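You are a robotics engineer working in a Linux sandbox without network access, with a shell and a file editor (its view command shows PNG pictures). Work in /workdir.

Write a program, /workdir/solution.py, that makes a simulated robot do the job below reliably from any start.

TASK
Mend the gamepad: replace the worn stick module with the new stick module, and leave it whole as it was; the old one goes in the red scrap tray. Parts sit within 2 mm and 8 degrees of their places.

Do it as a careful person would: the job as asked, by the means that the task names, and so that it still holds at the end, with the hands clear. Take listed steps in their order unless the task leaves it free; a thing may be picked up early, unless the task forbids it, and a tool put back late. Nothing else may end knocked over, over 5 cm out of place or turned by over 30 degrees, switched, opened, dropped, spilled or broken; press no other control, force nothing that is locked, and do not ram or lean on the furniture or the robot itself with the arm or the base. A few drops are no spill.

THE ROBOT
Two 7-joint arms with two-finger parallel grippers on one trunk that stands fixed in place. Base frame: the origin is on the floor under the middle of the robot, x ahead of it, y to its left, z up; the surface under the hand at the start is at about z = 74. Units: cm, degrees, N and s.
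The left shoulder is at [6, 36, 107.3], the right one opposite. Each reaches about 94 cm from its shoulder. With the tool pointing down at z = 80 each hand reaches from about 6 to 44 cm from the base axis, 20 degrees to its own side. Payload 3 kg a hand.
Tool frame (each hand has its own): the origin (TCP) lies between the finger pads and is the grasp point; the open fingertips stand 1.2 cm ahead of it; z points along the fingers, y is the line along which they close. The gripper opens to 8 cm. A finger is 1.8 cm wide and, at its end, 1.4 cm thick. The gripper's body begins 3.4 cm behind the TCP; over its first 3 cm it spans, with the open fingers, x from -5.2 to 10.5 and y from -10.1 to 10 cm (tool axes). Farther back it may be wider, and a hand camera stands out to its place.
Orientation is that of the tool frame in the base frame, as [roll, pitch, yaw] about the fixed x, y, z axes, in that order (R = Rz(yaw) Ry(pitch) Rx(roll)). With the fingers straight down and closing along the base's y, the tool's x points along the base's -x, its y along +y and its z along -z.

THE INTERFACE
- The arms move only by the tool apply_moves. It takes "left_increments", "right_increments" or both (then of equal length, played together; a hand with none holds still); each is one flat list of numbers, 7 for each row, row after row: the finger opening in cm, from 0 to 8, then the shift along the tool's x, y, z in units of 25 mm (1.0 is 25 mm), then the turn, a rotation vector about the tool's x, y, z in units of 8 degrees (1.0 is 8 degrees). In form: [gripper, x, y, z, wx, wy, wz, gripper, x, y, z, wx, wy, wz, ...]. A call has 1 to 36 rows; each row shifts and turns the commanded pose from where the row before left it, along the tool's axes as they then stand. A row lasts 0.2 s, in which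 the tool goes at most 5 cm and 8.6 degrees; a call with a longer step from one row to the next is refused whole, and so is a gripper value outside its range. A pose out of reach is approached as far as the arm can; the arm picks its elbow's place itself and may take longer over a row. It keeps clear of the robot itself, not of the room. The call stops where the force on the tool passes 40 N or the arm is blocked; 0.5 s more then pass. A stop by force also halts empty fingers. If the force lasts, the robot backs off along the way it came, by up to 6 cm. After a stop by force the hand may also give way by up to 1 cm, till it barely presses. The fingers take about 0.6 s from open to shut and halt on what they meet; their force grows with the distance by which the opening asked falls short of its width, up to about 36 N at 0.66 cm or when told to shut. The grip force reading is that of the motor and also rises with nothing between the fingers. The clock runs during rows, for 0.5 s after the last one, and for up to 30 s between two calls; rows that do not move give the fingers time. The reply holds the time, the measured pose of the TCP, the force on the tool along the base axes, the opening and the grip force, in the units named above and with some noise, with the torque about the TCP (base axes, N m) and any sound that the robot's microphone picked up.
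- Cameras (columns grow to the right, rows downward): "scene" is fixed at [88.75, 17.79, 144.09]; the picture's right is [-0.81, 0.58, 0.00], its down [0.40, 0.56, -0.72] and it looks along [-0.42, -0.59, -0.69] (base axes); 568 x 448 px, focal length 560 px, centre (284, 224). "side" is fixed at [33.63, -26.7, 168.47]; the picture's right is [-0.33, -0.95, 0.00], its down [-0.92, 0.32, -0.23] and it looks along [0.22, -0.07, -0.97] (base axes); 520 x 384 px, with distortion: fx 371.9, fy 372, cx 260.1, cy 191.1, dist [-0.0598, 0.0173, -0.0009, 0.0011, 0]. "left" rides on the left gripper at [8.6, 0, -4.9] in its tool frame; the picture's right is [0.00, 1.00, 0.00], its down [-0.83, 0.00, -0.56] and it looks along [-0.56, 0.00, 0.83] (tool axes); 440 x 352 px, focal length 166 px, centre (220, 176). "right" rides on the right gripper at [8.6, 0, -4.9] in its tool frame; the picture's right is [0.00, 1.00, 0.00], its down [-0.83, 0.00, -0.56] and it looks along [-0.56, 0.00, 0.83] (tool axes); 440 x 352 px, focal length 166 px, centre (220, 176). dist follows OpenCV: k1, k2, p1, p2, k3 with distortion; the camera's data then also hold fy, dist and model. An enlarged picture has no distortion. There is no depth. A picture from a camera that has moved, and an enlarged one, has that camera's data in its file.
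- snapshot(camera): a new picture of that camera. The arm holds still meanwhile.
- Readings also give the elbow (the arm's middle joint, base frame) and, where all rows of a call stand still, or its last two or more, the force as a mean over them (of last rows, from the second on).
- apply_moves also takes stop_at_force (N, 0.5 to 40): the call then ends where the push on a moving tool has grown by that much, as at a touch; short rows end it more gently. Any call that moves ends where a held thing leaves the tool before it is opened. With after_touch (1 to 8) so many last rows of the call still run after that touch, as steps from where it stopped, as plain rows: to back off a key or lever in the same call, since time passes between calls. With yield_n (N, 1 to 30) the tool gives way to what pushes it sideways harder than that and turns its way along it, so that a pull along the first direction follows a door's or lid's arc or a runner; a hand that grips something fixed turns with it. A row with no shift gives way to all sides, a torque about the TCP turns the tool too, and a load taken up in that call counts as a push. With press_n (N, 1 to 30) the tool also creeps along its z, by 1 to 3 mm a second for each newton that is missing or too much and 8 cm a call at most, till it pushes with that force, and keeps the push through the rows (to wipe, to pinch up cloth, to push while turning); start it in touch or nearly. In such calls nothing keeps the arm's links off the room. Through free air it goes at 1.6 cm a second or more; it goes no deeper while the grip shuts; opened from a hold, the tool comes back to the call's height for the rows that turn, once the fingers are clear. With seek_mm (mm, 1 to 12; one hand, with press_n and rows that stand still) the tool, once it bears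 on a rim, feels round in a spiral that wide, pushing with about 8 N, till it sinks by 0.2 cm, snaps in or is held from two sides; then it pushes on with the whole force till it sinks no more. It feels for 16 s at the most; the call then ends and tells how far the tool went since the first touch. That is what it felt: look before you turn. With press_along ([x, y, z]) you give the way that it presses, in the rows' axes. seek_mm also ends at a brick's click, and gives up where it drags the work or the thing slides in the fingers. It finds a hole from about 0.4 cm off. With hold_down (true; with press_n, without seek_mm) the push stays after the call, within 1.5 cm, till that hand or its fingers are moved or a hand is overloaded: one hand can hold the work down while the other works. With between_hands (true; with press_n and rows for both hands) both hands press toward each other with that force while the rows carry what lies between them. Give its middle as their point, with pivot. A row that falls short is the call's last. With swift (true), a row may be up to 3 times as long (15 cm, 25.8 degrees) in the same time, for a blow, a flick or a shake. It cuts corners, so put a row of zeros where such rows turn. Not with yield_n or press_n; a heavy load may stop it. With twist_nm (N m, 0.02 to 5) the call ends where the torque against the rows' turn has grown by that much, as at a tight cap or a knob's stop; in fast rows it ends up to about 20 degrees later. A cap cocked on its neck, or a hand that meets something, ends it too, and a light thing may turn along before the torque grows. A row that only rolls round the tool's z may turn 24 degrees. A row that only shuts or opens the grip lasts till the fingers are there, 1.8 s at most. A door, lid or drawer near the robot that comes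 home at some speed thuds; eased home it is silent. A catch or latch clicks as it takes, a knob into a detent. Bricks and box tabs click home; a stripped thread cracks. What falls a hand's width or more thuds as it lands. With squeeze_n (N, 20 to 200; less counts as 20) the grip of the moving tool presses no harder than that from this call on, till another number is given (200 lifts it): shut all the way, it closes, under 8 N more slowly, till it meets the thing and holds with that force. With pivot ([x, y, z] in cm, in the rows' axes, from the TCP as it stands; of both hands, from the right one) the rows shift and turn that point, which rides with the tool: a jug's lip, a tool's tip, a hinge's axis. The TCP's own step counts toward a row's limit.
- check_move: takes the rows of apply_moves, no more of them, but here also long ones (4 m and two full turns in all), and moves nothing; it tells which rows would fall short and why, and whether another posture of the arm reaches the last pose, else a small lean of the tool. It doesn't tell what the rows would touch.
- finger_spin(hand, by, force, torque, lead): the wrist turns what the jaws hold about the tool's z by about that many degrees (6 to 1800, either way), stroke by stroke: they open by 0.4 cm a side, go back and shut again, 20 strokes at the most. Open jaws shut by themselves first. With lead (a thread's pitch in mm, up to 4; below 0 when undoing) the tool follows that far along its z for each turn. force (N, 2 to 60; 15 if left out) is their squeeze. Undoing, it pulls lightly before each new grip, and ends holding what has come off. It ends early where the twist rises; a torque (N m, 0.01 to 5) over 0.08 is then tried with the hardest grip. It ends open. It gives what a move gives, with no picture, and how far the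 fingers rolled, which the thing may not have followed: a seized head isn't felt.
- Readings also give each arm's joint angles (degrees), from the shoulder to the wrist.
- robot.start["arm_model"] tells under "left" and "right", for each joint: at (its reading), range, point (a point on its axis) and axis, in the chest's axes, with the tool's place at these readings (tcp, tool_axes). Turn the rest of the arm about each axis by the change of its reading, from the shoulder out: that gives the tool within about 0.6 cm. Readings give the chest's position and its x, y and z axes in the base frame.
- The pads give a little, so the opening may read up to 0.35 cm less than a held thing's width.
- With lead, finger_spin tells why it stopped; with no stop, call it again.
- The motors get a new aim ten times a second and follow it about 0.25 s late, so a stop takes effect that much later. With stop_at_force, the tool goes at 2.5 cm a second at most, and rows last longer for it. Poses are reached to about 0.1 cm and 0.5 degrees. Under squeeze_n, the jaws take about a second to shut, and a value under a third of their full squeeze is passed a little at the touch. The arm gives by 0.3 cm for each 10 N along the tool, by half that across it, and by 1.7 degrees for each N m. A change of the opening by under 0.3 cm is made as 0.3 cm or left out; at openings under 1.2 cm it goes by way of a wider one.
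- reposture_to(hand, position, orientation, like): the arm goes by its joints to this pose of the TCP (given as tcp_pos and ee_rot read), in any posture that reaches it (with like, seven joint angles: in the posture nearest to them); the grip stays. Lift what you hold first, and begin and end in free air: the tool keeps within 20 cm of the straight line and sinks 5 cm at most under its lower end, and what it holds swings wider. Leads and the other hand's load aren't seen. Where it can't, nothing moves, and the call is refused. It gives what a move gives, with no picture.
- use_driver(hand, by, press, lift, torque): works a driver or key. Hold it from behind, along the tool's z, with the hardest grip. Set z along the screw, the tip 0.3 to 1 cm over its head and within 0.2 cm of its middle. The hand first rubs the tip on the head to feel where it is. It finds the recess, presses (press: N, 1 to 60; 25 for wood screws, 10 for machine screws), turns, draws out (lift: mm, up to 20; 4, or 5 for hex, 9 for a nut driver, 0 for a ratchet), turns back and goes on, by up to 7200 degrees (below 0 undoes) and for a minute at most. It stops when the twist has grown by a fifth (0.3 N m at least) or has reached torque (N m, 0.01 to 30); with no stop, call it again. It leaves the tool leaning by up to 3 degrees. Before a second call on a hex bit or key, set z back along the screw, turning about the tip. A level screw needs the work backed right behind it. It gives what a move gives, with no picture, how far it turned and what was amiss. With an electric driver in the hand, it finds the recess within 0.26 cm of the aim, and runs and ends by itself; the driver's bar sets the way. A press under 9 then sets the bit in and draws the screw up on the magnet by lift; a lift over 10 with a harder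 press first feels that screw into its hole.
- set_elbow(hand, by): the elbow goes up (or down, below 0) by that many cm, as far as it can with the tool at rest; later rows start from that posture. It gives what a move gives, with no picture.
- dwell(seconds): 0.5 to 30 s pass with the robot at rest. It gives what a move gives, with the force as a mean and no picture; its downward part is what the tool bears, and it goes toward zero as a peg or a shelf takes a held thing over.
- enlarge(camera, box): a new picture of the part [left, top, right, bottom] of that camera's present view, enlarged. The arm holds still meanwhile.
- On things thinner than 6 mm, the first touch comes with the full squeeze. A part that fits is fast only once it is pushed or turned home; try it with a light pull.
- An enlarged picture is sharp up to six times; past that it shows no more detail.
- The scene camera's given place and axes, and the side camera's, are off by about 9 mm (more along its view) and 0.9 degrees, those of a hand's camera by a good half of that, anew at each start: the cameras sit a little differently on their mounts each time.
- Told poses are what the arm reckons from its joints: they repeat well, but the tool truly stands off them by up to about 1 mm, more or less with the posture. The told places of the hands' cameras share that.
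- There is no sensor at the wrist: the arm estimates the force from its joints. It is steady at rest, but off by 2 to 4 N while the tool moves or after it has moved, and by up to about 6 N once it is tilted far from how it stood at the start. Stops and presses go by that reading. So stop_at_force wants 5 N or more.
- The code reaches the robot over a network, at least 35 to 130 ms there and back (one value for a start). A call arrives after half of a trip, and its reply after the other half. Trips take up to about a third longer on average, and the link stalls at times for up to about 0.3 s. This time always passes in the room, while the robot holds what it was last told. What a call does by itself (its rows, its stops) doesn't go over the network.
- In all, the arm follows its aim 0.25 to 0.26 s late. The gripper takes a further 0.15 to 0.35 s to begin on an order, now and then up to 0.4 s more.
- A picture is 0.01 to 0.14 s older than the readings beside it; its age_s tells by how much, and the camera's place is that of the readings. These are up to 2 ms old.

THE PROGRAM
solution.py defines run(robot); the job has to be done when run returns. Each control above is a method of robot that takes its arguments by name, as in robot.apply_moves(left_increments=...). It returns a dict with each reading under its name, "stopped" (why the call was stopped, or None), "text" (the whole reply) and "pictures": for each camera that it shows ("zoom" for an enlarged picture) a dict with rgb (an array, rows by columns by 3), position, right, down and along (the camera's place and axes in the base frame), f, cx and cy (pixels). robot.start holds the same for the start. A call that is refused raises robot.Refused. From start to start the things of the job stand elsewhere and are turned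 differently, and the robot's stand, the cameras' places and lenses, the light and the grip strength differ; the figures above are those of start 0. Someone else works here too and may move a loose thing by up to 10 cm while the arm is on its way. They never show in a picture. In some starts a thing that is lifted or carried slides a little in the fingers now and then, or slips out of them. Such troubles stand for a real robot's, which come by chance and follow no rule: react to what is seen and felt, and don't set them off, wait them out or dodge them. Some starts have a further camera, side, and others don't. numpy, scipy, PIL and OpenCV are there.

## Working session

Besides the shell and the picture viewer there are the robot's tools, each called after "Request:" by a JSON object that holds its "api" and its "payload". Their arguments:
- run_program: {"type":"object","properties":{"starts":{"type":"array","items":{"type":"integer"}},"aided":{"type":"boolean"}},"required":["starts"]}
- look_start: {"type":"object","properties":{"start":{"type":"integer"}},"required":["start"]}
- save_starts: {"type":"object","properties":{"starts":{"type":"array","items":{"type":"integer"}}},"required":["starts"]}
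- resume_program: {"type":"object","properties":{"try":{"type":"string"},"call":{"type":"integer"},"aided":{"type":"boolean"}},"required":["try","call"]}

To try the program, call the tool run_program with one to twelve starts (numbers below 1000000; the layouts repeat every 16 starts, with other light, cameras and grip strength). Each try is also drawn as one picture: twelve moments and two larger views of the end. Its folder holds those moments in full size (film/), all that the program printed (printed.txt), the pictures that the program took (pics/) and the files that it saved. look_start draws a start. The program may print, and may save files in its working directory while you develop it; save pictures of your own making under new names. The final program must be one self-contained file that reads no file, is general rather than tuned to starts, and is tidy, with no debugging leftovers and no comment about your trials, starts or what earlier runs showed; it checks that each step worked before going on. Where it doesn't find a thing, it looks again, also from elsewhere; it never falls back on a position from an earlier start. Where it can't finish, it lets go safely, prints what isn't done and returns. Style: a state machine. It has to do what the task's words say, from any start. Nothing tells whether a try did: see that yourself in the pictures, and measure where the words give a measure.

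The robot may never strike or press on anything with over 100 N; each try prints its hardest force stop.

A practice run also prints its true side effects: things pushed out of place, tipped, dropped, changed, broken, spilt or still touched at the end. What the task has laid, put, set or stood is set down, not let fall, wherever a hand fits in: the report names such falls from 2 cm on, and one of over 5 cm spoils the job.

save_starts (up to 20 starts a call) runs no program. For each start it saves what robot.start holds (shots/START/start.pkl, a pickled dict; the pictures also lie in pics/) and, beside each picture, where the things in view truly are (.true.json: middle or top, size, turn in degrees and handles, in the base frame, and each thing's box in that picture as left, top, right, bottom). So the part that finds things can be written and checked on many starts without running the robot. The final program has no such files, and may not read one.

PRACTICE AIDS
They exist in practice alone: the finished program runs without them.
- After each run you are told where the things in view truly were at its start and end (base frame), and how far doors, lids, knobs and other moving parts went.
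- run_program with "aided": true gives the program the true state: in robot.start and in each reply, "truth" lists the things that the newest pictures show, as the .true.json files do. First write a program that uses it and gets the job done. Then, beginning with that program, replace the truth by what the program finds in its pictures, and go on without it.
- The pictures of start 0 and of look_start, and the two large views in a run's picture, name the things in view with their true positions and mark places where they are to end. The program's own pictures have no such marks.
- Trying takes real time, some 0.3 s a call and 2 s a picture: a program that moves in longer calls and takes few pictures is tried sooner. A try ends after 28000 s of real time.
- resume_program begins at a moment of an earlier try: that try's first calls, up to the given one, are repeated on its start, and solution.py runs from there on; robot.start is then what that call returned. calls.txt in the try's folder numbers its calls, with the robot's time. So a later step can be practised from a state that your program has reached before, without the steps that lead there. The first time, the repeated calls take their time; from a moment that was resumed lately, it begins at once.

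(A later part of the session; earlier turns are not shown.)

View /workdir/dev/o.png

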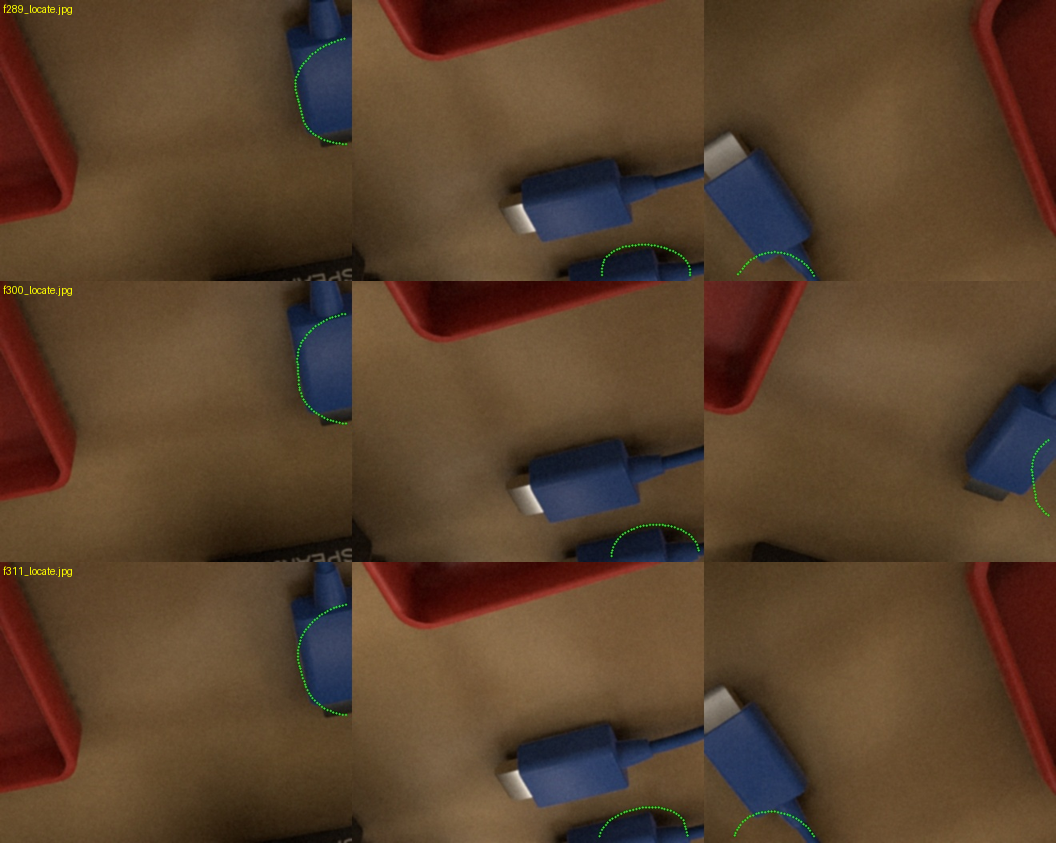

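```bash
cd /workdir; ls; ls dev dev/src dev/exp; wc -l dev/src/*.py; cat dev/src/1_models.py
```

```text
dev
pics
runs
shots
solution.py
start0
dev:
base.py
build.sh
ck.py
cols.py
debug.py
drop.sh
ed.py
exp
fit0.py
fit1.py
lay.py
mont.py
o.png
off.py
src
t1.py
t10.py
t11.py
t12.py
t13.py
t14.py
t2.py
t3.py
t4.py
t5.py
t6.py
t7.py
t8.py
t9.py
top.py
v.png

dev/exp:
cur.py
e1.py
e2.py
e20.py
e21.py
e22.py
e23.py
e3.py

dev/src:
1_models.py
2_vision.py
3_room.py
4_hands.py
5_bench.py
6_job.py
  303 dev/src/1_models.py
  294 dev/src/2_vision.py
   79 dev/src/3_room.py
  167 dev/src/4_hands.py
  312 dev/src/5_bench.py
  504 dev/src/6_job.py
 1659 total
"""Mend the gamepad: swap its worn stick module for the new one.

The right hand does the work and looks through its own camera; the left hand holds the pad down
while a part is pulled. Every thing is a set of rounded prisms that is first found by its colours
and then fitted to the edges in a close picture. A state machine (class Job) takes the caps, the
disc, the faceplate and the worn module off, fits the new module and puts the rest back on.

Units are cm, degrees and N. Poses are 4 x 4 matrices with z up. A hand's pose has its origin at
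the TCP, its y along the line on which the fingers close and its camera on the -x side.
"""
import contextlib
import copy
import itertools
import re

import cv2
import numpy as np
from scipy import ndimage
from scipy.spatial.transform import Rotation
from scipy.stats import theilslopes


class Trouble(Exception):
    """A step did not turn out as it should."""


# ------------------------------------------------------------------------------------------ poses

def pose(x=0.0, y=0.0, z=0.0, yaw=0.0, lean=0.0):
    """The pose at a point, turned by yaw; a lean above 0 tips its underside toward its x."""
    matrix = np.eye(4)
    matrix[:3, :3] = Rotation.from_euler("ZY", [yaw, -lean], degrees=True).as_matrix()
    matrix[:3, 3] = x, y, z
    return matrix


def twist(step):
    """The pose made of a shift and a rotation vector."""
    matrix = pose(*step[:3])
    matrix[:3, :3] = Rotation.from_rotvec(step[3:], degrees=True).as_matrix()
    return matrix


def turn_between(start, end):
    """The rotation vector from one pose to another, in the first one's axes."""
    return Rotation.from_matrix(start[:3, :3].T @ end[:3, :3]).as_rotvec(degrees=True)


def apart(first, second):
    return float(np.linalg.norm(first[:3, 3] - second[:3, 3]))


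def raised(matrix, by):
    return pose(z=by) @ matrix


def apply(matrix, points):
    return np.asarray(points) @ matrix[:3, :3].T + matrix[:3, 3]


def yaw_of(matrix):
    return float(np.degrees(np.arctan2(-matrix[0, 1], matrix[1, 1])))


def tilt_of(matrix):
    return float(np.degrees(np.arccos(np.clip(matrix[2, 2], -1.0, 1.0))))


def wrapped(angle, middle=0.0):
    return (angle - middle + 180.0) % 360.0 - 180.0 + middle


def ramp(value, low, high):
    return np.clip((value - low) / (high - low), 0.0, 1.0)


inverse = np.linalg.inv


# ----------------------------------------------------------------------------------------- shapes

class Solid:
    """An upright prism with rounded corners. Only a sharp one is exact enough to be fitted."""

    def __init__(self, colour, half, radius, low, high, at=(0, 0, 0), bevel=0.0, sharp=True):
        self.colour, self.half, self.radius = colour, np.array(half, float), radius
        self.low, self.high, self.sharp = low, high, sharp
        self.frame = pose(at[0], at[1], 0.0, at[2])
        self.owner = None
        angles = (np.arange(32) + 0.5) * np.pi / 16
        spokes = np.c_[np.cos(angles), np.sin(angles)]
        rings = [np.c_[np.sign(spokes) * (self.half - radius) + spokes * max(radius - inset, 0.0),
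                       np.full(32, z)]
                 for z, inset in ((low, 0.0), (high - bevel, 0.0), (high, bevel))]
        self.points = apply(self.frame, np.vstack(rings))

    def placed(self, matrix, owner=None, sunk=-np.inf):
        """A copy at a pose, less what is hidden in a socket of that depth."""
        other = copy.copy(self)
        other.points = apply(matrix, np.maximum(self.points, [-np.inf, -np.inf, sunk]))
        other.frame, other.owner = matrix @ self.frame, owner
        return other

    def hides(self, other, eye):
        """Whether it stands out above the other's foot, as seen from the eye."""
        up = np.array([0.0, 0.0, 1.0])
        if self.owner is other.owner:
            up = other.frame[:3, 2] * np.sign((eye - other.frame[:3, 3]) @ other.frame[:3, 2] - other.low)
        return (self.points @ up).max() > (other.points @ up).min() + 0.1

    def distance(self, points):
        local = apply(inverse(self.frame), points)
        beyond = np.maximum(np.abs(local[:, :2]) - self.half + self.radius, 0.0)
        sideways = np.hypot(*beyond.T) - self.radius
        upward = np.maximum(local[:, 2] - self.high, self.low - local[:, 2])
        outside = np.hypot(np.maximum(sideways, 0.0), np.maximum(upward, 0.0))
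        return outside + np.minimum(np.maximum(sideways, upward), 0.0)


def cylinder(colour, radius, low, high, at=(0, 0), **options):
    return Solid(colour, (radius, radius), radius, low, high, (*at, 0), **options)


def block(xs, ys, zs):
    """A piece of a hand, given by its extent along each axis."""
    half = np.ptp(xs) / 2, np.ptp(ys) / 2
    return Solid("hand", half, 0.0, *zs, (np.mean(xs), np.mean(ys), 0), sharp=False)


STICKS = ((1.9, -0.9), (-1.9, -0.9))
POST = (-4.8, 0.6)
BUTTONS = ((5.75, 0.6), (4.8, 1.55), (3.85, 0.6), (4.8, -0.35))

SHELL = [Solid("dark", (7.45, 3.26), 1.29, 0.1, 2.2, bevel=0.18),
         Solid("green", (3.41, 0.71), 0.01, 2.2, 2.21, (0, 1.5, 0)),
         cylinder("grey", 0.3, 2.2, 3.8, POST, sharp=False),
         *[Solid("dark", (1.75, 3.0), 1.3, 0.0, 2.3, (5.75 * side, -5.2, 14 * side), sharp=False)
           for side in (1, -1)],
         *[Solid("grey", (1.7, 0.45), 0.1, 0.8, 2.0, (4.55 * side, 3.6, 0), sharp=False)
           for side in (1, -1)]]
PLATE = [Solid("light", (6.8, 2.7), 1.0, 0.0, 1.0, bevel=0.07),
         *[cylinder("button", 0.43, 1.0, 1.245, at, bevel=0.05) for at in BUTTONS]]
DISC = [cylinder("grey", 1.2, 0.0, 0.88, bevel=0.05)]
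CAP = [cylinder("teal", 1.04, 0.0, 0.08), cylinder("teal", 0.5, 0.0, 1.0),
       cylinder("teal", 0.94, 0.9, 1.7, bevel=0.1)]
HOLDER = [Solid("pink", (2.5, 2.5), 0.31, 0.0, 1.0, bevel=0.05)]
TRAY = [Solid("red", (4.15, 3.65), 0.85, 0.0, 2.0, bevel=0.05)]
TRAY_MOUTH = Solid("red", (3.6, 3.1), 0.4, 2.0, 2.0)


def module(colour):
    return [Solid(colour, (1.01, 1.01), 0.08, 0.0, 1.4, bevel=0.06),
            Solid("in " + colour, (0.75, 0.75), 0.01, 1.4, 1.41),
            cylinder("stick", 0.55, 1.4, 1.8, bevel=0.2, sharp=False),
            cylinder("stick", 0.3, 1.4, 2.8, sharp=False)]


def hand_solids(width):
    solids = [block((-2.3, 2.3), (-10.2, 10.2), (3.45, 11.0)),
              block((2.3, 5.2), (-1.7, 1.7), (4.5, 8.4)),
              block((-11.2, -2.3), (-1.5, 1.5), (4.5, 8.2)),
              block((-4.5, 4.5), (-4.5, 4.5), (11.0, 28.0)),
              block((-3.0, 3.0), (-9.3, 9.3), (12.0, 16.0))]
    return solids + finger_solids(width)


def finger_solids(width):
    return [block((-depth, depth), (side * width / 2, side * (width / 2 + thickness)), zs)
            for side in (1, -1)
            for depth, thickness, zs in ((0.95, 1.45, (-1.2, 1.0)), (1.1, 2.7, (1.0, 3.45)))]


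def underside(solids):
    """Points on the solids' lower faces and upper corners, for checks of clearance."""
    clouds = []
    for solid in solids:
        xs, ys = (np.linspace(-half, half, int(half * 1.6) + 2) for half in solid.half)
        face = np.array(list(itertools.product(xs, ys, [solid.low])))
        corners = np.array(list(itertools.product(xs[[0, -1]], ys[[0, -1]], [solid.high])))
        clouds.append(apply(solid.frame, np.vstack([face, corners])))
    return np.vstack(clouds)


class Grasp:
    """A hand's pose on a thing, and the width that the fingers close on."""

    def __init__(self, at, width, play=1.7):
        self.at, self.width = at, width
        self.opening = min(width + play, 8.0)

    def tipped(self, lean):
        """The same grasp, swung about the place where the fingers touch."""
        return Grasp(self.at @ pose(z=-0.8, lean=lean) @ pose(z=0.8), self.width, 0.9)


class Thing:
    """A loose thing. It lies by itself, or sits at a seat of its host, or is held by a hand."""

    def __init__(self, name, shape, symmetry, grasps=()):
        self.name, self.shape, self.symmetry, self.grasps = name, shape, symmetry, grasps
        self.host, self.seat, self.sunk = None, None, 0.0
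        self.riders = []

    @property
    def pose(self):
        return self.seat if self.host is None else self.host.pose @ self.seat

    @property
    def extent(self):
        return max(np.hypot(*solid.points[:, :2].T).max() for solid in self.shape)

    @property
    def carrier(self):
        """The thing that it sits on, or else itself."""
        return self.host if isinstance(self.host, Thing) else self

    def put(self, seat, host=None, sunk=0.0):
        if self.host is not None:
            self.host.riders.remove(self)
        self.host, self.seat, self.sunk = host, seat, sunk
        if host is not None:
            host.riders.append(self)

    @contextlib.contextmanager
    def supposed(self, place):
        """Lets it lie at the place, if one is given, for as long as a plan is tried out."""
        before = self.seat, self.host, self.sunk
        if place is not None:
            self.put(place)
        try:
            yield
        finally:
            self.put(*before)

    def solids(self, matrix=None):
        """Its solids and those of its riders, where it is or at the given pose."""
        matrix = self.pose if matrix is None else matrix
        solids = [solid.placed(matrix, self, self.sunk) for solid in self.shape]
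        for rider in self.riders:
            solids += rider.solids(matrix @ rider.seat)
        return solids


class Part(Thing):
    """A thing that snaps onto the pad. Its first grasp is the one that it is fitted with.

    A tight part is pulled while the left hand holds the pad. The hands then only have room for
    each other with the grasp `pull` and with the left finger at `hold` on the pad's handle.
    """

    def __init__(self, name, shape, symmetry, grasps, home, entry, pull, hold, tight=True):
        super().__init__(name, shape, symmetry, grasps)
        self.home, self.entry = home, entry
        self.pull, self.hold, self.tight = pull, pose(*hold[:2], 3.6, hold[2]), tight
        self.fast = False

    @property
    def off_grasp(self):
        return self.pull if self.tight else self.grasps[0]

    def snap_onto(self, pad):
        self.put(self.home, pad, pad.shape[0].high - self.home[2, 3])
        self.fast = True


def make_grasp(height, width, turn=0, lean=0, along=0.0):
    return Grasp(pose(along, 0, height + 0.012 * lean, 180 + turn, lean), width)


def grasps_around(height, width, turns, leans=(0, 20), along=0.0):
    return [make_grasp(height, width, turn, lean, along) for lean in leans for turn in turns]


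ANY_TURN = (0, 30, -30, 60, -60, 90, -90, 120, -120, 150, -150, 180)


def make_pad():
    handles = [Grasp(pose(6.05 * side, -5.6, 1.8, turn + 14 * side), 3.4)
               for turn in (90, -90) for side in (-1, 1)]
    return Thing("gamepad", SHELL, 360, grasps_around(2.2, 6.45, (0, 180), (0,)) + handles)


def make_cap(name, stick):
    return Part(name, CAP, 0, grasps_around(1.8, 1.78, ANY_TURN), pose(*stick, 3.2), 1.0,
                make_grasp(1.8, 1.78, 12, 20), (-6.1, -6.1, 3.0), tight=False)


def make_disc():
    return Part("direction disc", DISC, 0, grasps_around(1.38, 2.3, ANY_TURN), pose(*POST, 3.2), 0.6,
                make_grasp(1.33, 2.3, 42, 21), (-6.1, -6.1, 33.0))


def make_plate():
    grasps = [grasp for along in (0.5, -3.0, 3.0, -5.0, 5.0)
              for grasp in grasps_around(1.4, 5.35, (0, 180), along=along)]
    return Part("faceplate", PLATE, 360, grasps, pose(z=2.2), 2.0,
                make_grasp(1.35, 5.35, 0, 20, 0.8), (-5.1, -5.1, 0.0))


def make_module(name, stick):
    grasps = grasps_around(2.15, 1.9, (0, 90, -90, 180)) + grasps_around(3.2, 0.55, ANY_TURN, (0,))
    return Part(name, module("green"), 90, grasps, pose(*stick, 1.4), 0.8,
                make_grasp(3.1, 0.55, 40, 20), (-5.5, -5.5, 29.0))
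```

```bash
cd /workdir; cat dev/src/2_vision.py
```

```text
# ----------------------------------------------------------------------------------------- vision

# The right hand's camera in that hand's frame; its columns are right, down and along.
CAMERA = np.array([[0.0, 0.827, 0.5622, -8.6],
                   [1.0, 0.0, 0.0, 0.0],
                   [0.0, 0.5622, -0.827, 4.76],
                   [0.0, 0.0, 0.0, 1.0]])

# Weights on log R, G, B whose sum falls at the outline of a solid of that colour.
CUES = {"teal": (-1, 1, 0), "light": (0, 0, 1), "dark": (0, -1, 0), "grey": (-1, 0, 0.5),
        "green": (-0.5, 1, -0.5), "brown": (1, -0.5, -0.5), "red": (1, -1, 0), "pink": (0, -1, 1),
        "button": (0, -1, 0), "in green": (0.5, -1, 0.5), "in brown": (-1, 0.5, 0.5)}

# Colours that a picture does not tell apart from the given one.
LOOKALIKES = {"grey": ("dark", "button", "stick"), "light": ("stick",), "brown": ("red",)}

# Prior spreads of a fit: shift along x, y, z and turn about them.
ON_TABLE = (2.0, 2.0, 0.0, 0.0, 0.0, 10.0)
ANYHOW = (1.0, 1.0, 1.0, 15.0, 15.0, 15.0)
MOUNT_SPREAD = (0.5, 0.5, 1.0, 0.6, 0.6, 0.6)
EDGE_NOISE = 0.08


def log_colours(rgb):
    """Redness, blueness and brightness on a log scale."""
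    red, green, blue = np.moveaxis(np.log(rgb + 6.0), -1, 0)
    return np.stack([red - green, blue - green, green], -1)


def colour_masks(relative):
    """How well each pixel fits each colour, from log colours relative to the table's wood."""
    red, blue, bright = np.moveaxis(relative, -1, 0)
    neutral = ramp(blue - red, 0.17, 0.33) * ramp(red, -0.7, -0.5) * ramp(red, 0.1, -0.02)
    return {"wood": (ramp(blue - red, 0.32, 0.18) * ramp(np.abs(red), 0.26, 0.16)
                     * ramp(blue, 0.28, 0.18) * ramp(bright, -0.85, -0.6)),
            "dark": neutral * ramp(bright, -0.3, -0.55),
            "button": neutral * ramp(bright, -0.2, -0.45),
            "grey": neutral * ramp(bright, -0.05, -0.25),
            "light": neutral * ramp(bright, -0.5, -0.25),
            "teal": ramp(red, -0.4, -0.65) * ramp(blue, 0.0, 0.15),
            "green": ramp(red, -0.2, -0.45) * ramp(blue, 0.25, 0.1),
            "brown": ramp(red, 0.06, 0.16) * ramp(red, 0.7, 0.55) * ramp(blue, 0.12, 0.0),
            "red": ramp(red, 0.3, 0.45) * ramp(blue, -0.05, 0.1),
            "pink": ramp(red, -0.08, 0.03) * ramp(red, 0.42, 0.3) * ramp(blue, 0.15, 0.28)}


def hull_of(pixels):
    return cv2.convexHull(pixels.astype(np.float32), returnPoints=False)[:, 0]


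def outward(edges):
    return np.c_[edges[:, 1], -edges[:, 0]] / (np.linalg.norm(edges, axis=1)[:, None] + 1e-9)


def within(corners, pixels, margin):
    normals = outward(np.roll(corners, -1, 0) - corners)
    return (pixels @ normals.T - (corners * normals).sum(1) < margin).all(1)


class View:
    """A picture, the pose of the hand that took it and the solids that stood in its way."""

    def __init__(self, eye, picture, hand_pose, blockers):
        self.eye, self.hand_pose, self.blockers = eye, hand_pose, blockers
        self.rgb = cv2.GaussianBlur(picture["rgb"].astype(np.float32), (0, 0), 0.8)
        self.size = np.array(self.rgb.shape[1::-1])
        self.focal = picture["f"]
        self.centre = np.array([picture["cx"], picture["cy"]]) - 0.5

    def in_camera(self, points, mount=None):
        mount = self.eye.mount if mount is None else mount
        return apply(inverse(self.hand_pose @ CAMERA @ twist(mount)), points)

    def project(self, points, mount=None):
        local = self.in_camera(points, mount)
        return self.centre + self.focal * local[..., :2] / np.maximum(local[..., 2:], 0.5)

    def silhouette(self, solids, margin, colours=None):
        """Where the solids show, or just those of them that have one of the colours."""
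        mask = np.zeros(self.rgb.shape[:2], np.uint8)
        for solid in sorted(solids, key=lambda solid: solid.points[:, 2].max()):
            pixels = self.project(solid.points)
            cv2.fillConvexPoly(mask, np.round(pixels[hull_of(pixels)]).astype(np.int32),
                               int(colours is None or solid.colour in colours))
        return cv2.dilate(mask, np.ones((2 * margin + 1,) * 2, np.uint8)).astype(np.float32)

    def votes(self):
        """For each colour, 1 where the picture has it, -1 where not and 0 where it is blocked."""
        clear = 1.0 - self.silhouette(self.blockers, 4)
        masks = colour_masks(log_colours(self.rgb) - self.eye.wood)
        return {colour: (2.0 * mask - 1.0) * clear for colour, mask in masks.items()}

    def sample(self, image, points):
        return ndimage.map_coordinates(image, self.project(points).T[::-1], order=1)

    def from_above(self, image, xs, ys, z):
        """An image of this view, laid out on a level plane; rows follow x and columns y."""
        points = np.stack([*np.meshgrid(xs, ys, indexing="ij"), np.full((len(xs), len(ys)), z)], -1)
        pixels = self.project(points).astype(np.float32)
        return cv2.remap(image.astype(np.float32), pixels[..., 0], pixels[..., 1], cv2.INTER_LINEAR)

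    def outline(self, solids, others=()):
        """Points on the solids' visible outlines, with their normals, cues and owners."""
        everything = [*solids, *others, *self.blockers]
        pixels = [self.project(solid.points) for solid in everything]
        hulls = [hull_of(projected) for projected in pixels]
        eye, found = (self.hand_pose @ CAMERA)[:3, 3], []
        for solid, projected, hull in zip(solids, pixels, hulls):
            if not solid.sharp:
                continue
            following = np.roll(hull, -1)
            edges = projected[following] - projected[hull]
            lengths = np.linalg.norm(edges, axis=1)
            ends = np.cumsum(lengths)
            along = np.arange(0.0, ends[-1], max(4.0, ends[-1] / 150))
            side = np.searchsorted(ends, along, "right")
            rest = ((ends[side] - along) / lengths[side])[:, None]
            points = solid.points[hull[side]] * rest + solid.points[following[side]] * (1 - rest)
            spots = self.project(points)
            keep = ((spots > 6) & (spots < self.size - 7)).all(1)
            for other, its_pixels, its_hull in zip(everything, pixels, hulls):
                alike = other.colour == solid.colour
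                if other is not solid and (alike or other.hides(solid, eye)):
                    keep &= ~within(its_pixels[its_hull], spots, 0 if alike else 3)
            found.append((points[keep], outward(edges)[side][keep],
                          np.tile(CUES[solid.colour], (keep.sum(), 1)),
                          np.full(keep.sum(), solid.owner)))
        return [np.concatenate(column) for column in zip(*found)]

    def edges(self, spots, normals, cues, reach):
        """How far along each normal the matching edge lies, and how clearly it shows."""
        step = max(0.5, reach / 12)
        flank = int(np.ceil(2.5 / step))
        count = int(reach / step) + 1 + flank
        offsets = np.arange(-count, count + 1) * step
        probes = (spots[:, None] + normals[:, None] * offsets[:, None]).astype(np.float32)
        colours = cv2.remap(self.rgb, probes[..., 0], probes[..., 1], cv2.INTER_LINEAR,
                            borderMode=cv2.BORDER_REPLICATE)
        level = (np.log(colours + 6.0) * cues[:, None]).sum(2)
        fall = ramp(level[:, :-2 * flank] - level[:, 2 * flank:], 0.0, 0.3)
        slope = np.linalg.norm(np.gradient(colours, axis=1), axis=2)[:, flank:-flank]
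        offsets = offsets[flank:-flank]
        best = np.argmax(slope * fall * np.exp(-0.5 * (offsets / reach) ** 2), 1)
        rows, peak = np.arange(len(best)), np.clip(best, 1, len(offsets) - 2)
        before, at, after = (slope[rows, peak + k] for k in (-1, 0, 1))
        part = np.clip(0.5 * (before - after) / np.minimum(before - 2 * at + after, -1e-3), -1, 1)
        return offsets[peak] + part * step, fall[rows, best] * (best == peak)


class Eye:
    """Finds and measures things; learns the wood's colour and how the camera sits on its mount."""

    def __init__(self):
        self.mount = np.zeros(6)
        self.wood = None

    def learn_wood(self, views, table):
        xs, ys = np.arange(44.0, 66.0), np.arange(-50.0, -5.0)
        patches = [view.from_above(view.rgb, xs, ys, table) for view in views]
        self.wood = np.median(log_colours(np.array(patches)).reshape(-1, 3), 0)

    def search(self, thing, views, xs, ys, base, ground="wood"):
        """Matches the thing's colours, as seen from above, over a grid: scores and best yaws."""
        cell = xs[1] - xs[0]
        solids = sorted(thing.solids(pose()), key=lambda solid: solid.points[:, 2].max())
        votes = [view.votes() for view in views]
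        heights = {solid.colour: solid.points[:, 2].max() for solid in solids}
        colours = [colour for colour in heights if colour in votes[0]]
        maps = {}
        for colour in (*colours, ground):
            plans = [view.from_above(vote[colour], xs, ys, base + heights.get(colour, 0.0))
                     for view, vote in zip(views, votes)]
            maps[colour] = np.sum(plans, 0) / np.maximum(np.count_nonzero(plans, 0), 1)
        radius = int((thing.extent + 2.0) / cell)
        yaws = np.arange(0.0, max(thing.symmetry, 1), 6.0)
        scores = []
        for yaw in yaws:
            paint = np.zeros((2 * radius + 1,) * 2, np.uint8)
            for solid in solids:
                if solid.colour in colours:
                    top = apply(pose(yaw=yaw), solid.points[-32:])[:, 1::-1] / cell + radius
                    cv2.fillConvexPoly(paint, np.round(top * 8).astype(np.int32),
                                       colours.index(solid.colour) + 1, shift=3)
            gap = ndimage.distance_transform_edt(paint == 0) * cell
            layers = {colour: paint == k + 1 for k, colour in enumerate(colours)}
            layers[ground] = (gap > 0.6) & (gap < 1.8)
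            weights = {colour: np.sqrt(layer.sum()) for colour, layer in layers.items()}
            total = sum(cv2.filter2D(maps[colour], -1, layer / weights[colour],
                                     borderType=cv2.BORDER_CONSTANT)
                        for colour, layer in layers.items() if layer.any())
            scores.append(total / sum(weights.values()))
        return np.max(scores, 0), yaws[np.argmax(scores, 0)]

    def blobs(self, thing, views, centre, radius, known):
        """Points in space where all the views show the thing's colour, apart from known solids."""
        colour, cell = thing.shape[0].colour, max(0.2, radius / 70)
        span = np.arange(-radius, radius, cell)
        axes = centre[0] + span, centre[1] + span, centre[2] + np.arange(0.2, 5.5, cell)
        agreed = 0.0
        for view in views:
            explained = view.silhouette(known, 2, (colour, *LOOKALIKES.get(colour, ())))
            votes = view.votes()[colour] * (1.0 - explained)
            agreed += np.stack([view.from_above(votes, *axes[:2], z) for z in axes[2]], -1)
        patches, _ = ndimage.label(agreed > max(len(views) - 1.6, 1.2))
        volumes = np.bincount(patches.ravel()) * cell ** 3
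        labels = [label for label in np.argsort(-volumes) if label and volumes[label] > 0.3 * thing.extent]
        middles = ndimage.center_of_mass(patches > 0, patches, labels)
        return [np.array([axis[0] for axis in axes]) + cell * np.array(middle) for middle in middles]

    def locate(self, thing, views, points):
        """The pose, in any attitude, that fits best with the thing's middle near one of the points."""
        middle = pose(z=thing.shape[0].high / 2 if thing.symmetry else thing.shape[-1].high / 2)

        def attempt(centre):
            with thing.supposed(centre @ inverse(middle)):
                found, support = self.fit(thing, views, ANYHOW, centre, 0.5 + 0.15 * thing.extent)
            return support["all"], found @ middle

        turns = np.arange(0.0, max(thing.symmetry, 1), 30.0)
        attitudes = [pose(yaw=yaw_of(thing.pose) + turn) for turn in turns]
        if thing.extent < 3.0:
            attitudes += [pose(lean=180.0), *(pose(yaw=yaw, lean=lean) for lean in (40.0, 90.0)
                                              for yaw in range(0, 360, 45))]
        tries = [attempt(pose(*point) @ attitude) for point in points for attitude in attitudes]
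        for nudge in np.vstack([np.eye(3), -np.eye(3)] * 2):
            tries.sort(key=lambda tried: -tried[0])
            tries += [attempt(centre @ twist([0, 0, 0, *nudge * 25.0])) for _, centre in tries[:2]]
        share, centre = max(tries, key=lambda tried: tried[0])
        if thing.shape is DISC and self.is_reversed(centre, views):
            centre = centre @ pose(lean=180.0)
        return centre @ inverse(middle), share

    @staticmethod
    def is_reversed(centre, views):
        """The disc has the same outline either way up, but only its underside has a dark hole."""
        evidence = 0.0
        for view in views:
            sight = apply(inverse(centre) @ view.hand_pose @ CAMERA, np.zeros(3))
            facing = sight[2] / np.linalg.norm(sight)
            ring = cylinder("grey", 1.0, *[np.sign(facing) * DISC[0].high / 2] * 2).points[:32]
            hole, face = (np.median(view.sample(view.rgb[..., 1], apply(centre, ring * [radius, radius, 1.0])))
                          for radius in (0.12, 0.7))
            evidence += facing ** 3 * (1.0 if hole < 0.55 * face else -1.0)
        return evidence > 0.0

    def fit(self, thing, views, spread=ON_TABLE, axes=None, reach=0.7, others=(), calibrate=False):
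        """The thing's pose that fits the edges best, and the share of each part's outline seen."""
        start = thing.pose
        axes = start if axes is None else axes
        spreads = np.r_[spread, np.array(MOUNT_SPREAD) * calibrate]
        spreads[5] *= thing.symmetry > 0
        free = np.flatnonzero(spreads)
        state = np.r_[np.zeros(6), self.mount]

        def placement(values):
            return axes @ twist(values[:6]) @ inverse(axes) @ start

        for reach in np.geomspace(reach, 0.09, 7):
            here = placement(state)
            sightings = []
            for view in views:
                points, normals, cues, owners = view.outline(thing.solids(here), others)
                if len(points):
                    scale = view.focal / view.in_camera(points)[:, 2]
                    spots = view.project(points)
                    shift, clear = view.edges(spots, normals, cues, max(2.5, reach * scale.mean()))
                    sightings.append((view, apply(inverse(here), points), normals / scale[:, None],
                                      spots + normals * shift[:, None], clear, owners))
            if not sightings:
                return start, {"all": 0.0}

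            def misses(values):
                there = placement(values)
                return np.concatenate([
                    ((view.project(apply(there, local), values[6:]) - aims) * ways).sum(1)
                    for view, local, ways, aims, _, _ in sightings])

            clear, owners = (np.concatenate([seen[k] for seen in sightings]) for k in (4, 5))
            miss = misses(state)
            slopes = np.array([(misses(state + 0.01 * np.eye(12)[k]) - miss) / 0.01 for k in free])
            prior, step = spreads[free] ** -2.0, np.zeros(len(free))
            for _ in range(8):
                outlying = (miss + step @ slopes) / max(0.02, reach / 4)
                weighted = slopes * clear ** 2 / (1 + outlying ** 2) / EDGE_NOISE ** 2
                step = -np.linalg.solve(weighted @ slopes.T + np.diag(prior),
                                        weighted @ miss + prior * state[free])
            state[free] += step
            self.mount = state[6:].copy()
        agrees = (clear > 0.4) & (np.abs(misses(state)) < 0.07)
        support = {owner: agrees[owners == owner].mean() for owner in set(owners)
                   if (owners == owner).sum() > 12}
        return placement(state), {**support, "all": agrees.sum() / max(len(agrees), 40)}
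```

```bash
cd /workdir; cat dev/src/3_room.py dev/src/4_hands.py
```

```text
# ------------------------------------------------------------------------------------------- room

CELL = 0.5
GRID_X = np.arange(15.0, 105.0, CELL)
GRID_Y = np.arange(-80.0, 30.0, CELL)
LEVELS = np.arange(0.0, 28.0, CELL)
LEAFLET_LEAN = np.tan(np.radians(26.0))


class Room:
    """The fixed surroundings. A ray that reaches the table's wood runs through free space."""

    def __init__(self, views, things, table):
        self.table = table
        solids = [solid for thing in things for solid in thing.solids()]
        masks = [self.open_pixels(view, solids) for view in views]

        def seen(z):
            return np.array([view.from_above(mask, GRID_X, GRID_Y, table + z)
                             for view, mask in zip(views, masks)])

        self.edge = self.near_edge(views[0], min(thing.pose[0, 3] for thing in things) - 8.0)
        profile = seen(0.0)[:, (GRID_X > self.edge + 3.0) & (GRID_X < self.edge + 35.0)].mean((0, 1))
        rise = ndimage.gaussian_filter1d(profile, 2.0, order=1)
        self.wall = GRID_Y[np.argmax(rise * (GRID_Y < -40.0))]

        free = np.logical_or.accumulate([seen(z).max(0) > 0.5 for z in LEVELS])
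        height = ndimage.grey_closing(CELL * (~free).sum(0), size=3)
        height[GRID_X < self.edge + 1.0] = 0.0
        height = np.minimum(height, self.leaflet(height))
        height[:, GRID_Y <= self.wall] = np.inf
        self.height = height
        self.space = ndimage.distance_transform_edt(LEVELS >= height[..., None], CELL) - CELL / 2
        leads = ndimage.binary_closing((seen(0.3) < 0.75).sum(0) > 1, iterations=2)
        bare = (height == 0.0) & ~leads & (GRID_X > self.edge + 2.0)[:, None]
        self.bare = ndimage.distance_transform_edt(bare, CELL)

    @staticmethod
    def open_pixels(view, solids):
        """The broad patches of a picture that show wood or one of the loose things on it."""
        mask = (view.votes()["wood"] > 0.2) | (view.silhouette(solids, 3) > 0)
        patches, _ = ndimage.label(ndimage.binary_opening(mask, iterations=1))
        broad = np.bincount(patches.ravel())[patches] > 300
        return (patches > 0) & broad & (view.silhouette(view.blockers, 4) == 0)

    def near_edge(self, view, limit):
        """The table's edge toward the robot: the farthest step in colour that runs right across.

        Unlike a seam in the wood, it has the wall's colour before it at its right end.
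        """
        xs = np.arange(GRID_X[0], max(limit, GRID_X[0] + 5.0), 0.25)
        plan = view.from_above(view.rgb, xs, np.arange(-52.0, -5.0, 0.5), self.table)
        steps = np.abs(np.log(plan[3:] + 6.0) - np.log(plan[:-3] + 6.0)).sum(2)
        across = np.percentile(ndimage.maximum_filter1d(steps, 3, axis=0), 35, axis=1)
        end = log_colours(plan[:, 2:12]).mean(1)
        change = [np.abs(end[k + 3:k + 11].mean(0) - end[max(k - 8, 0):k + 1].mean(0)).sum()
                  for k in range(len(across))]
        scores = np.minimum(across, 0.55) * np.minimum(change, 0.45)
        return xs[np.flatnonzero(scores >= min(0.13, scores.max()))[-1]]

    def leaflet(self, height):
        """A bound on the height beyond the foot of the leaflet, which leans back from it."""
        span = (GRID_Y > self.wall + 8.0) & (GRID_Y < self.wall + 42.0)
        tall = (height > 3.0) & (GRID_X > self.edge + 30.0)[:, None]
        slope, foot = theilslopes(GRID_X[np.argmax(tall[:, span], 0)], GRID_Y[span])[:2]
        beyond = GRID_X[:, None] - (foot - CELL + slope * GRID_Y)
        return np.where((beyond > 0.0) & (GRID_Y < self.wall + 49.0), beyond / LEAFLET_LEAN, np.inf)

    def clearance(self, points):
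        index = (points - [GRID_X[0], GRID_Y[0], self.table]) / CELL
        found = ndimage.map_coordinates(self.space, index.T, order=1, mode="nearest")
        return np.where(points[:, 2] > self.table + LEVELS[-1] + 2.0, points[:, 1] - self.wall, found)

    def bare_around(self, points):
        """How far the bare table top reaches around each point."""
        index = (points[:, :2] - [GRID_X[0], GRID_Y[0]]) / CELL
        return ndimage.map_coordinates(self.bare, index.T, order=1)


# ------------------------------------------------------------------------------------------ hands

TO_TOOL = np.array([-1.0, 1.0, -1.0])
FINGERTIP = 1.2
GUARD = 7.0
SQUEEZE = 36.0
SWIVEL = {"left": 0.0, "right": -8.0}


class Link:
    """Calls the robot, and keeps its newest readings and the last pop or snap that it heard."""

    def __init__(self, robot):
        self.robot, self.readings, self.sound = robot, dict(robot.start), None
        self.still = False

    def call(self, control, **arguments):
        try:
            reply = getattr(self.robot, control)(**arguments)
        except self.robot.Refused as refusal:
            raise Trouble(f"{control} was refused: {refusal}") from None
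        self.readings.update(reply)
        self.still = False
        for line in reply["text"].split("\n"):
            if line.startswith("heard"):
                self.sound = [self.sound, *re.findall("pop|snap", line)][-1]
        return reply

    def picture(self, control, **arguments):
        """A picture of the right hand's camera, taken once the arm has come to rest."""
        if not self.still:
            self.call("dwell", seconds=0.5)
        pictures = self.call(control, camera="right", **arguments)["pictures"]
        self.still = True
        return pictures["zoom" if control == "enlarge" else "right"]


class Hand:
    def __init__(self, link, side, middle_yaw):
        self.link, self.side, self.middle_yaw = link, side, middle_yaw
        self.shoulder = np.array([6.0, 36.0 if side == "left" else -36.0, 107.3])
        self.opening = min(self.width, 8.0)
        self.riders, self.grasp = [], None

    def reading(self, name):
        return self.link.readings[f"{self.side}_{name}"]

    @property
    def pose(self):
        matrix = pose(*self.reading("tcp_pos"))
        turn = Rotation.from_euler("xyz", self.reading("ee_rot"), degrees=True)
        matrix[:3, :3] = turn.as_matrix() * TO_TOOL
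        return matrix

    @property
    def width(self):
        return self.reading("width")

    @property
    def load(self):
        return self.riders[0] if self.riders else None

    def holds(self):
        return abs(self.width - self.grasp.width) < 0.35

    def solids(self):
        return [solid.placed(self.pose) for solid in hand_solids(self.width)]

    def cloud(self):
        """Points of the hand and of its load, in the hand's frame."""
        load = self.load.solids(self.load.seat) if self.load else []
        return underside(hand_solids(self.width) + load)

    def yaw(self, matrix):
        """A pose's yaw within the one full turn that this hand keeps to."""
        return wrapped(yaw_of(matrix), self.middle_yaw)

    def reaches(self, matrix, spare=0.0):
        """Whether the arm gets there, without its wrist leaning far out or toward the wall."""
        ahead, aside, up = apply(matrix, [0.0, 0.0, 20.7]) - self.shoulder
        stretch = np.hypot(np.hypot(ahead, aside) - 8.8, up)
        roll = self.yaw(matrix) - np.degrees(np.arctan2(aside, ahead))
        return (24.0 + spare < stretch < 69.5 - spare and -100.0 < roll < 185.0
                and abs(matrix[0, 2]) < 0.45 and matrix[1, 2] > -0.45)

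    def path(self, start, end, step, turn=7.5):
        """Evenly spaced poses from start to end."""
        ends = np.array([[*matrix[:3, 3], self.yaw(matrix),
                          *turn_between(pose(yaw=yaw_of(matrix)), matrix)] for matrix in (start, end)])
        change = ends[1] - ends[0]
        turning = abs(change[3]) + np.linalg.norm(change[4:])
        count = int(max(apart(start, end) / step, turning / turn)) + 1
        return [pose(*at[:4]) @ twist([0, 0, 0, *at[4:]]) for at in np.linspace(*ends, count + 1)]

    def rows(self, poses):
        return [[self.opening, *(apply(inverse(start), end[:3, 3]) * TO_TOOL / 2.5),
                 *(turn_between(start, end) * TO_TOOL / 8.0)] for start, end in zip(poses, poses[1:])]

    def play(self, rows, **options):
        """Runs the rows; returns why they were stopped, if they were."""
        for first in range(0, len(rows), 36):
            numbers = [float(number) for row in rows[first:first + 36] for number in row]
            reply = self.link.call("apply_moves", **{f"{self.side}_increments": numbers}, **options)
            if self.load and not self.holds():
                raise Trouble(f"the {self.load.name} has slipped")
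            if reply["stopped"]:
                return reply["stopped"]
        return None

    def stay(self, count, **options):
        return self.play([[self.opening, 0, 0, 0, 0, 0, 0]] * count, **options)

    def slide(self, goal, step, **options):
        return self.play(self.rows(self.path(self.pose, goal, step)), **options)

    def move(self, goal, step=3.5, **options):
        """A straight move that has to arrive."""
        for _ in range(3):
            stopped = self.slide(goal, step, **options)
            if stopped:
                raise Trouble(f"the {self.side} hand was {stopped}")
            if apart(self.pose, goal) < 0.3 and np.linalg.norm(turn_between(self.pose, goal)) < 1.5:
                return
        raise Trouble(f"the {self.side} hand fell short")

    def swing(self, goal, step=3.5, **options):
        """A move that may turn far: it goes in stages, and the elbow is brought back after each."""
        poses = self.path(self.pose, goal, step, 4.0)
        turned = sum(np.abs(turn_between(*pair)) for pair in zip(poses, poses[1:]))
        for index in np.linspace(0, len(poses) - 1, int(turned @ [1 / 16, 1 / 16, 1 / 60]) + 2)[1:]:
            self.move(poses[round(index)], step, **options)
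            self.straighten()

    def straighten(self):
        """Swings the elbow back to its place; as the hand turns, it drifts toward the wall."""
        joints = np.array(self.reading("joint angles"))
        drift = joints[2] - SWIVEL[self.side]
        if abs(drift) > 7.0:
            joints[[0, 2]] += 1.3 * drift * np.array([np.cos(np.radians(joints[1])), -1.0])
            self.link.call("reposture_to", hand=self.side, position=self.reading("tcp_pos"),
                           orientation=self.reading("ee_rot"), like=joints.tolist())

    def settle(self, goal):
        """Corrects the pose until the readings agree closely with the goal."""
        for _ in range(5):
            miss = np.linalg.norm((self.pose - goal)[:2, 3])
            if miss < 0.025 and np.linalg.norm(turn_between(self.pose, goal)) < 0.25:
                return
            self.play(self.rows([self.pose, raised(goal, 0.35), goal]))

    def touch(self, goal, step=0.12):
        """Creeps toward the goal; tells whether something stopped it."""
        return bool(self.slide(goal, step, stop_at_force=GUARD))

    def down(self):
        """The way straight down, in the tool's axes."""
        return (-self.pose[2, :3] * TO_TOOL).tolist()

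    def press(self, force, count, **options):
        return self.stay(count, press_n=force, press_along=self.down(), **options)

    def set_opening(self, opening):
        if abs(opening - self.opening) > 0.05:
            self.opening = opening
            self.stay(7, squeeze_n=SQUEEZE)
```

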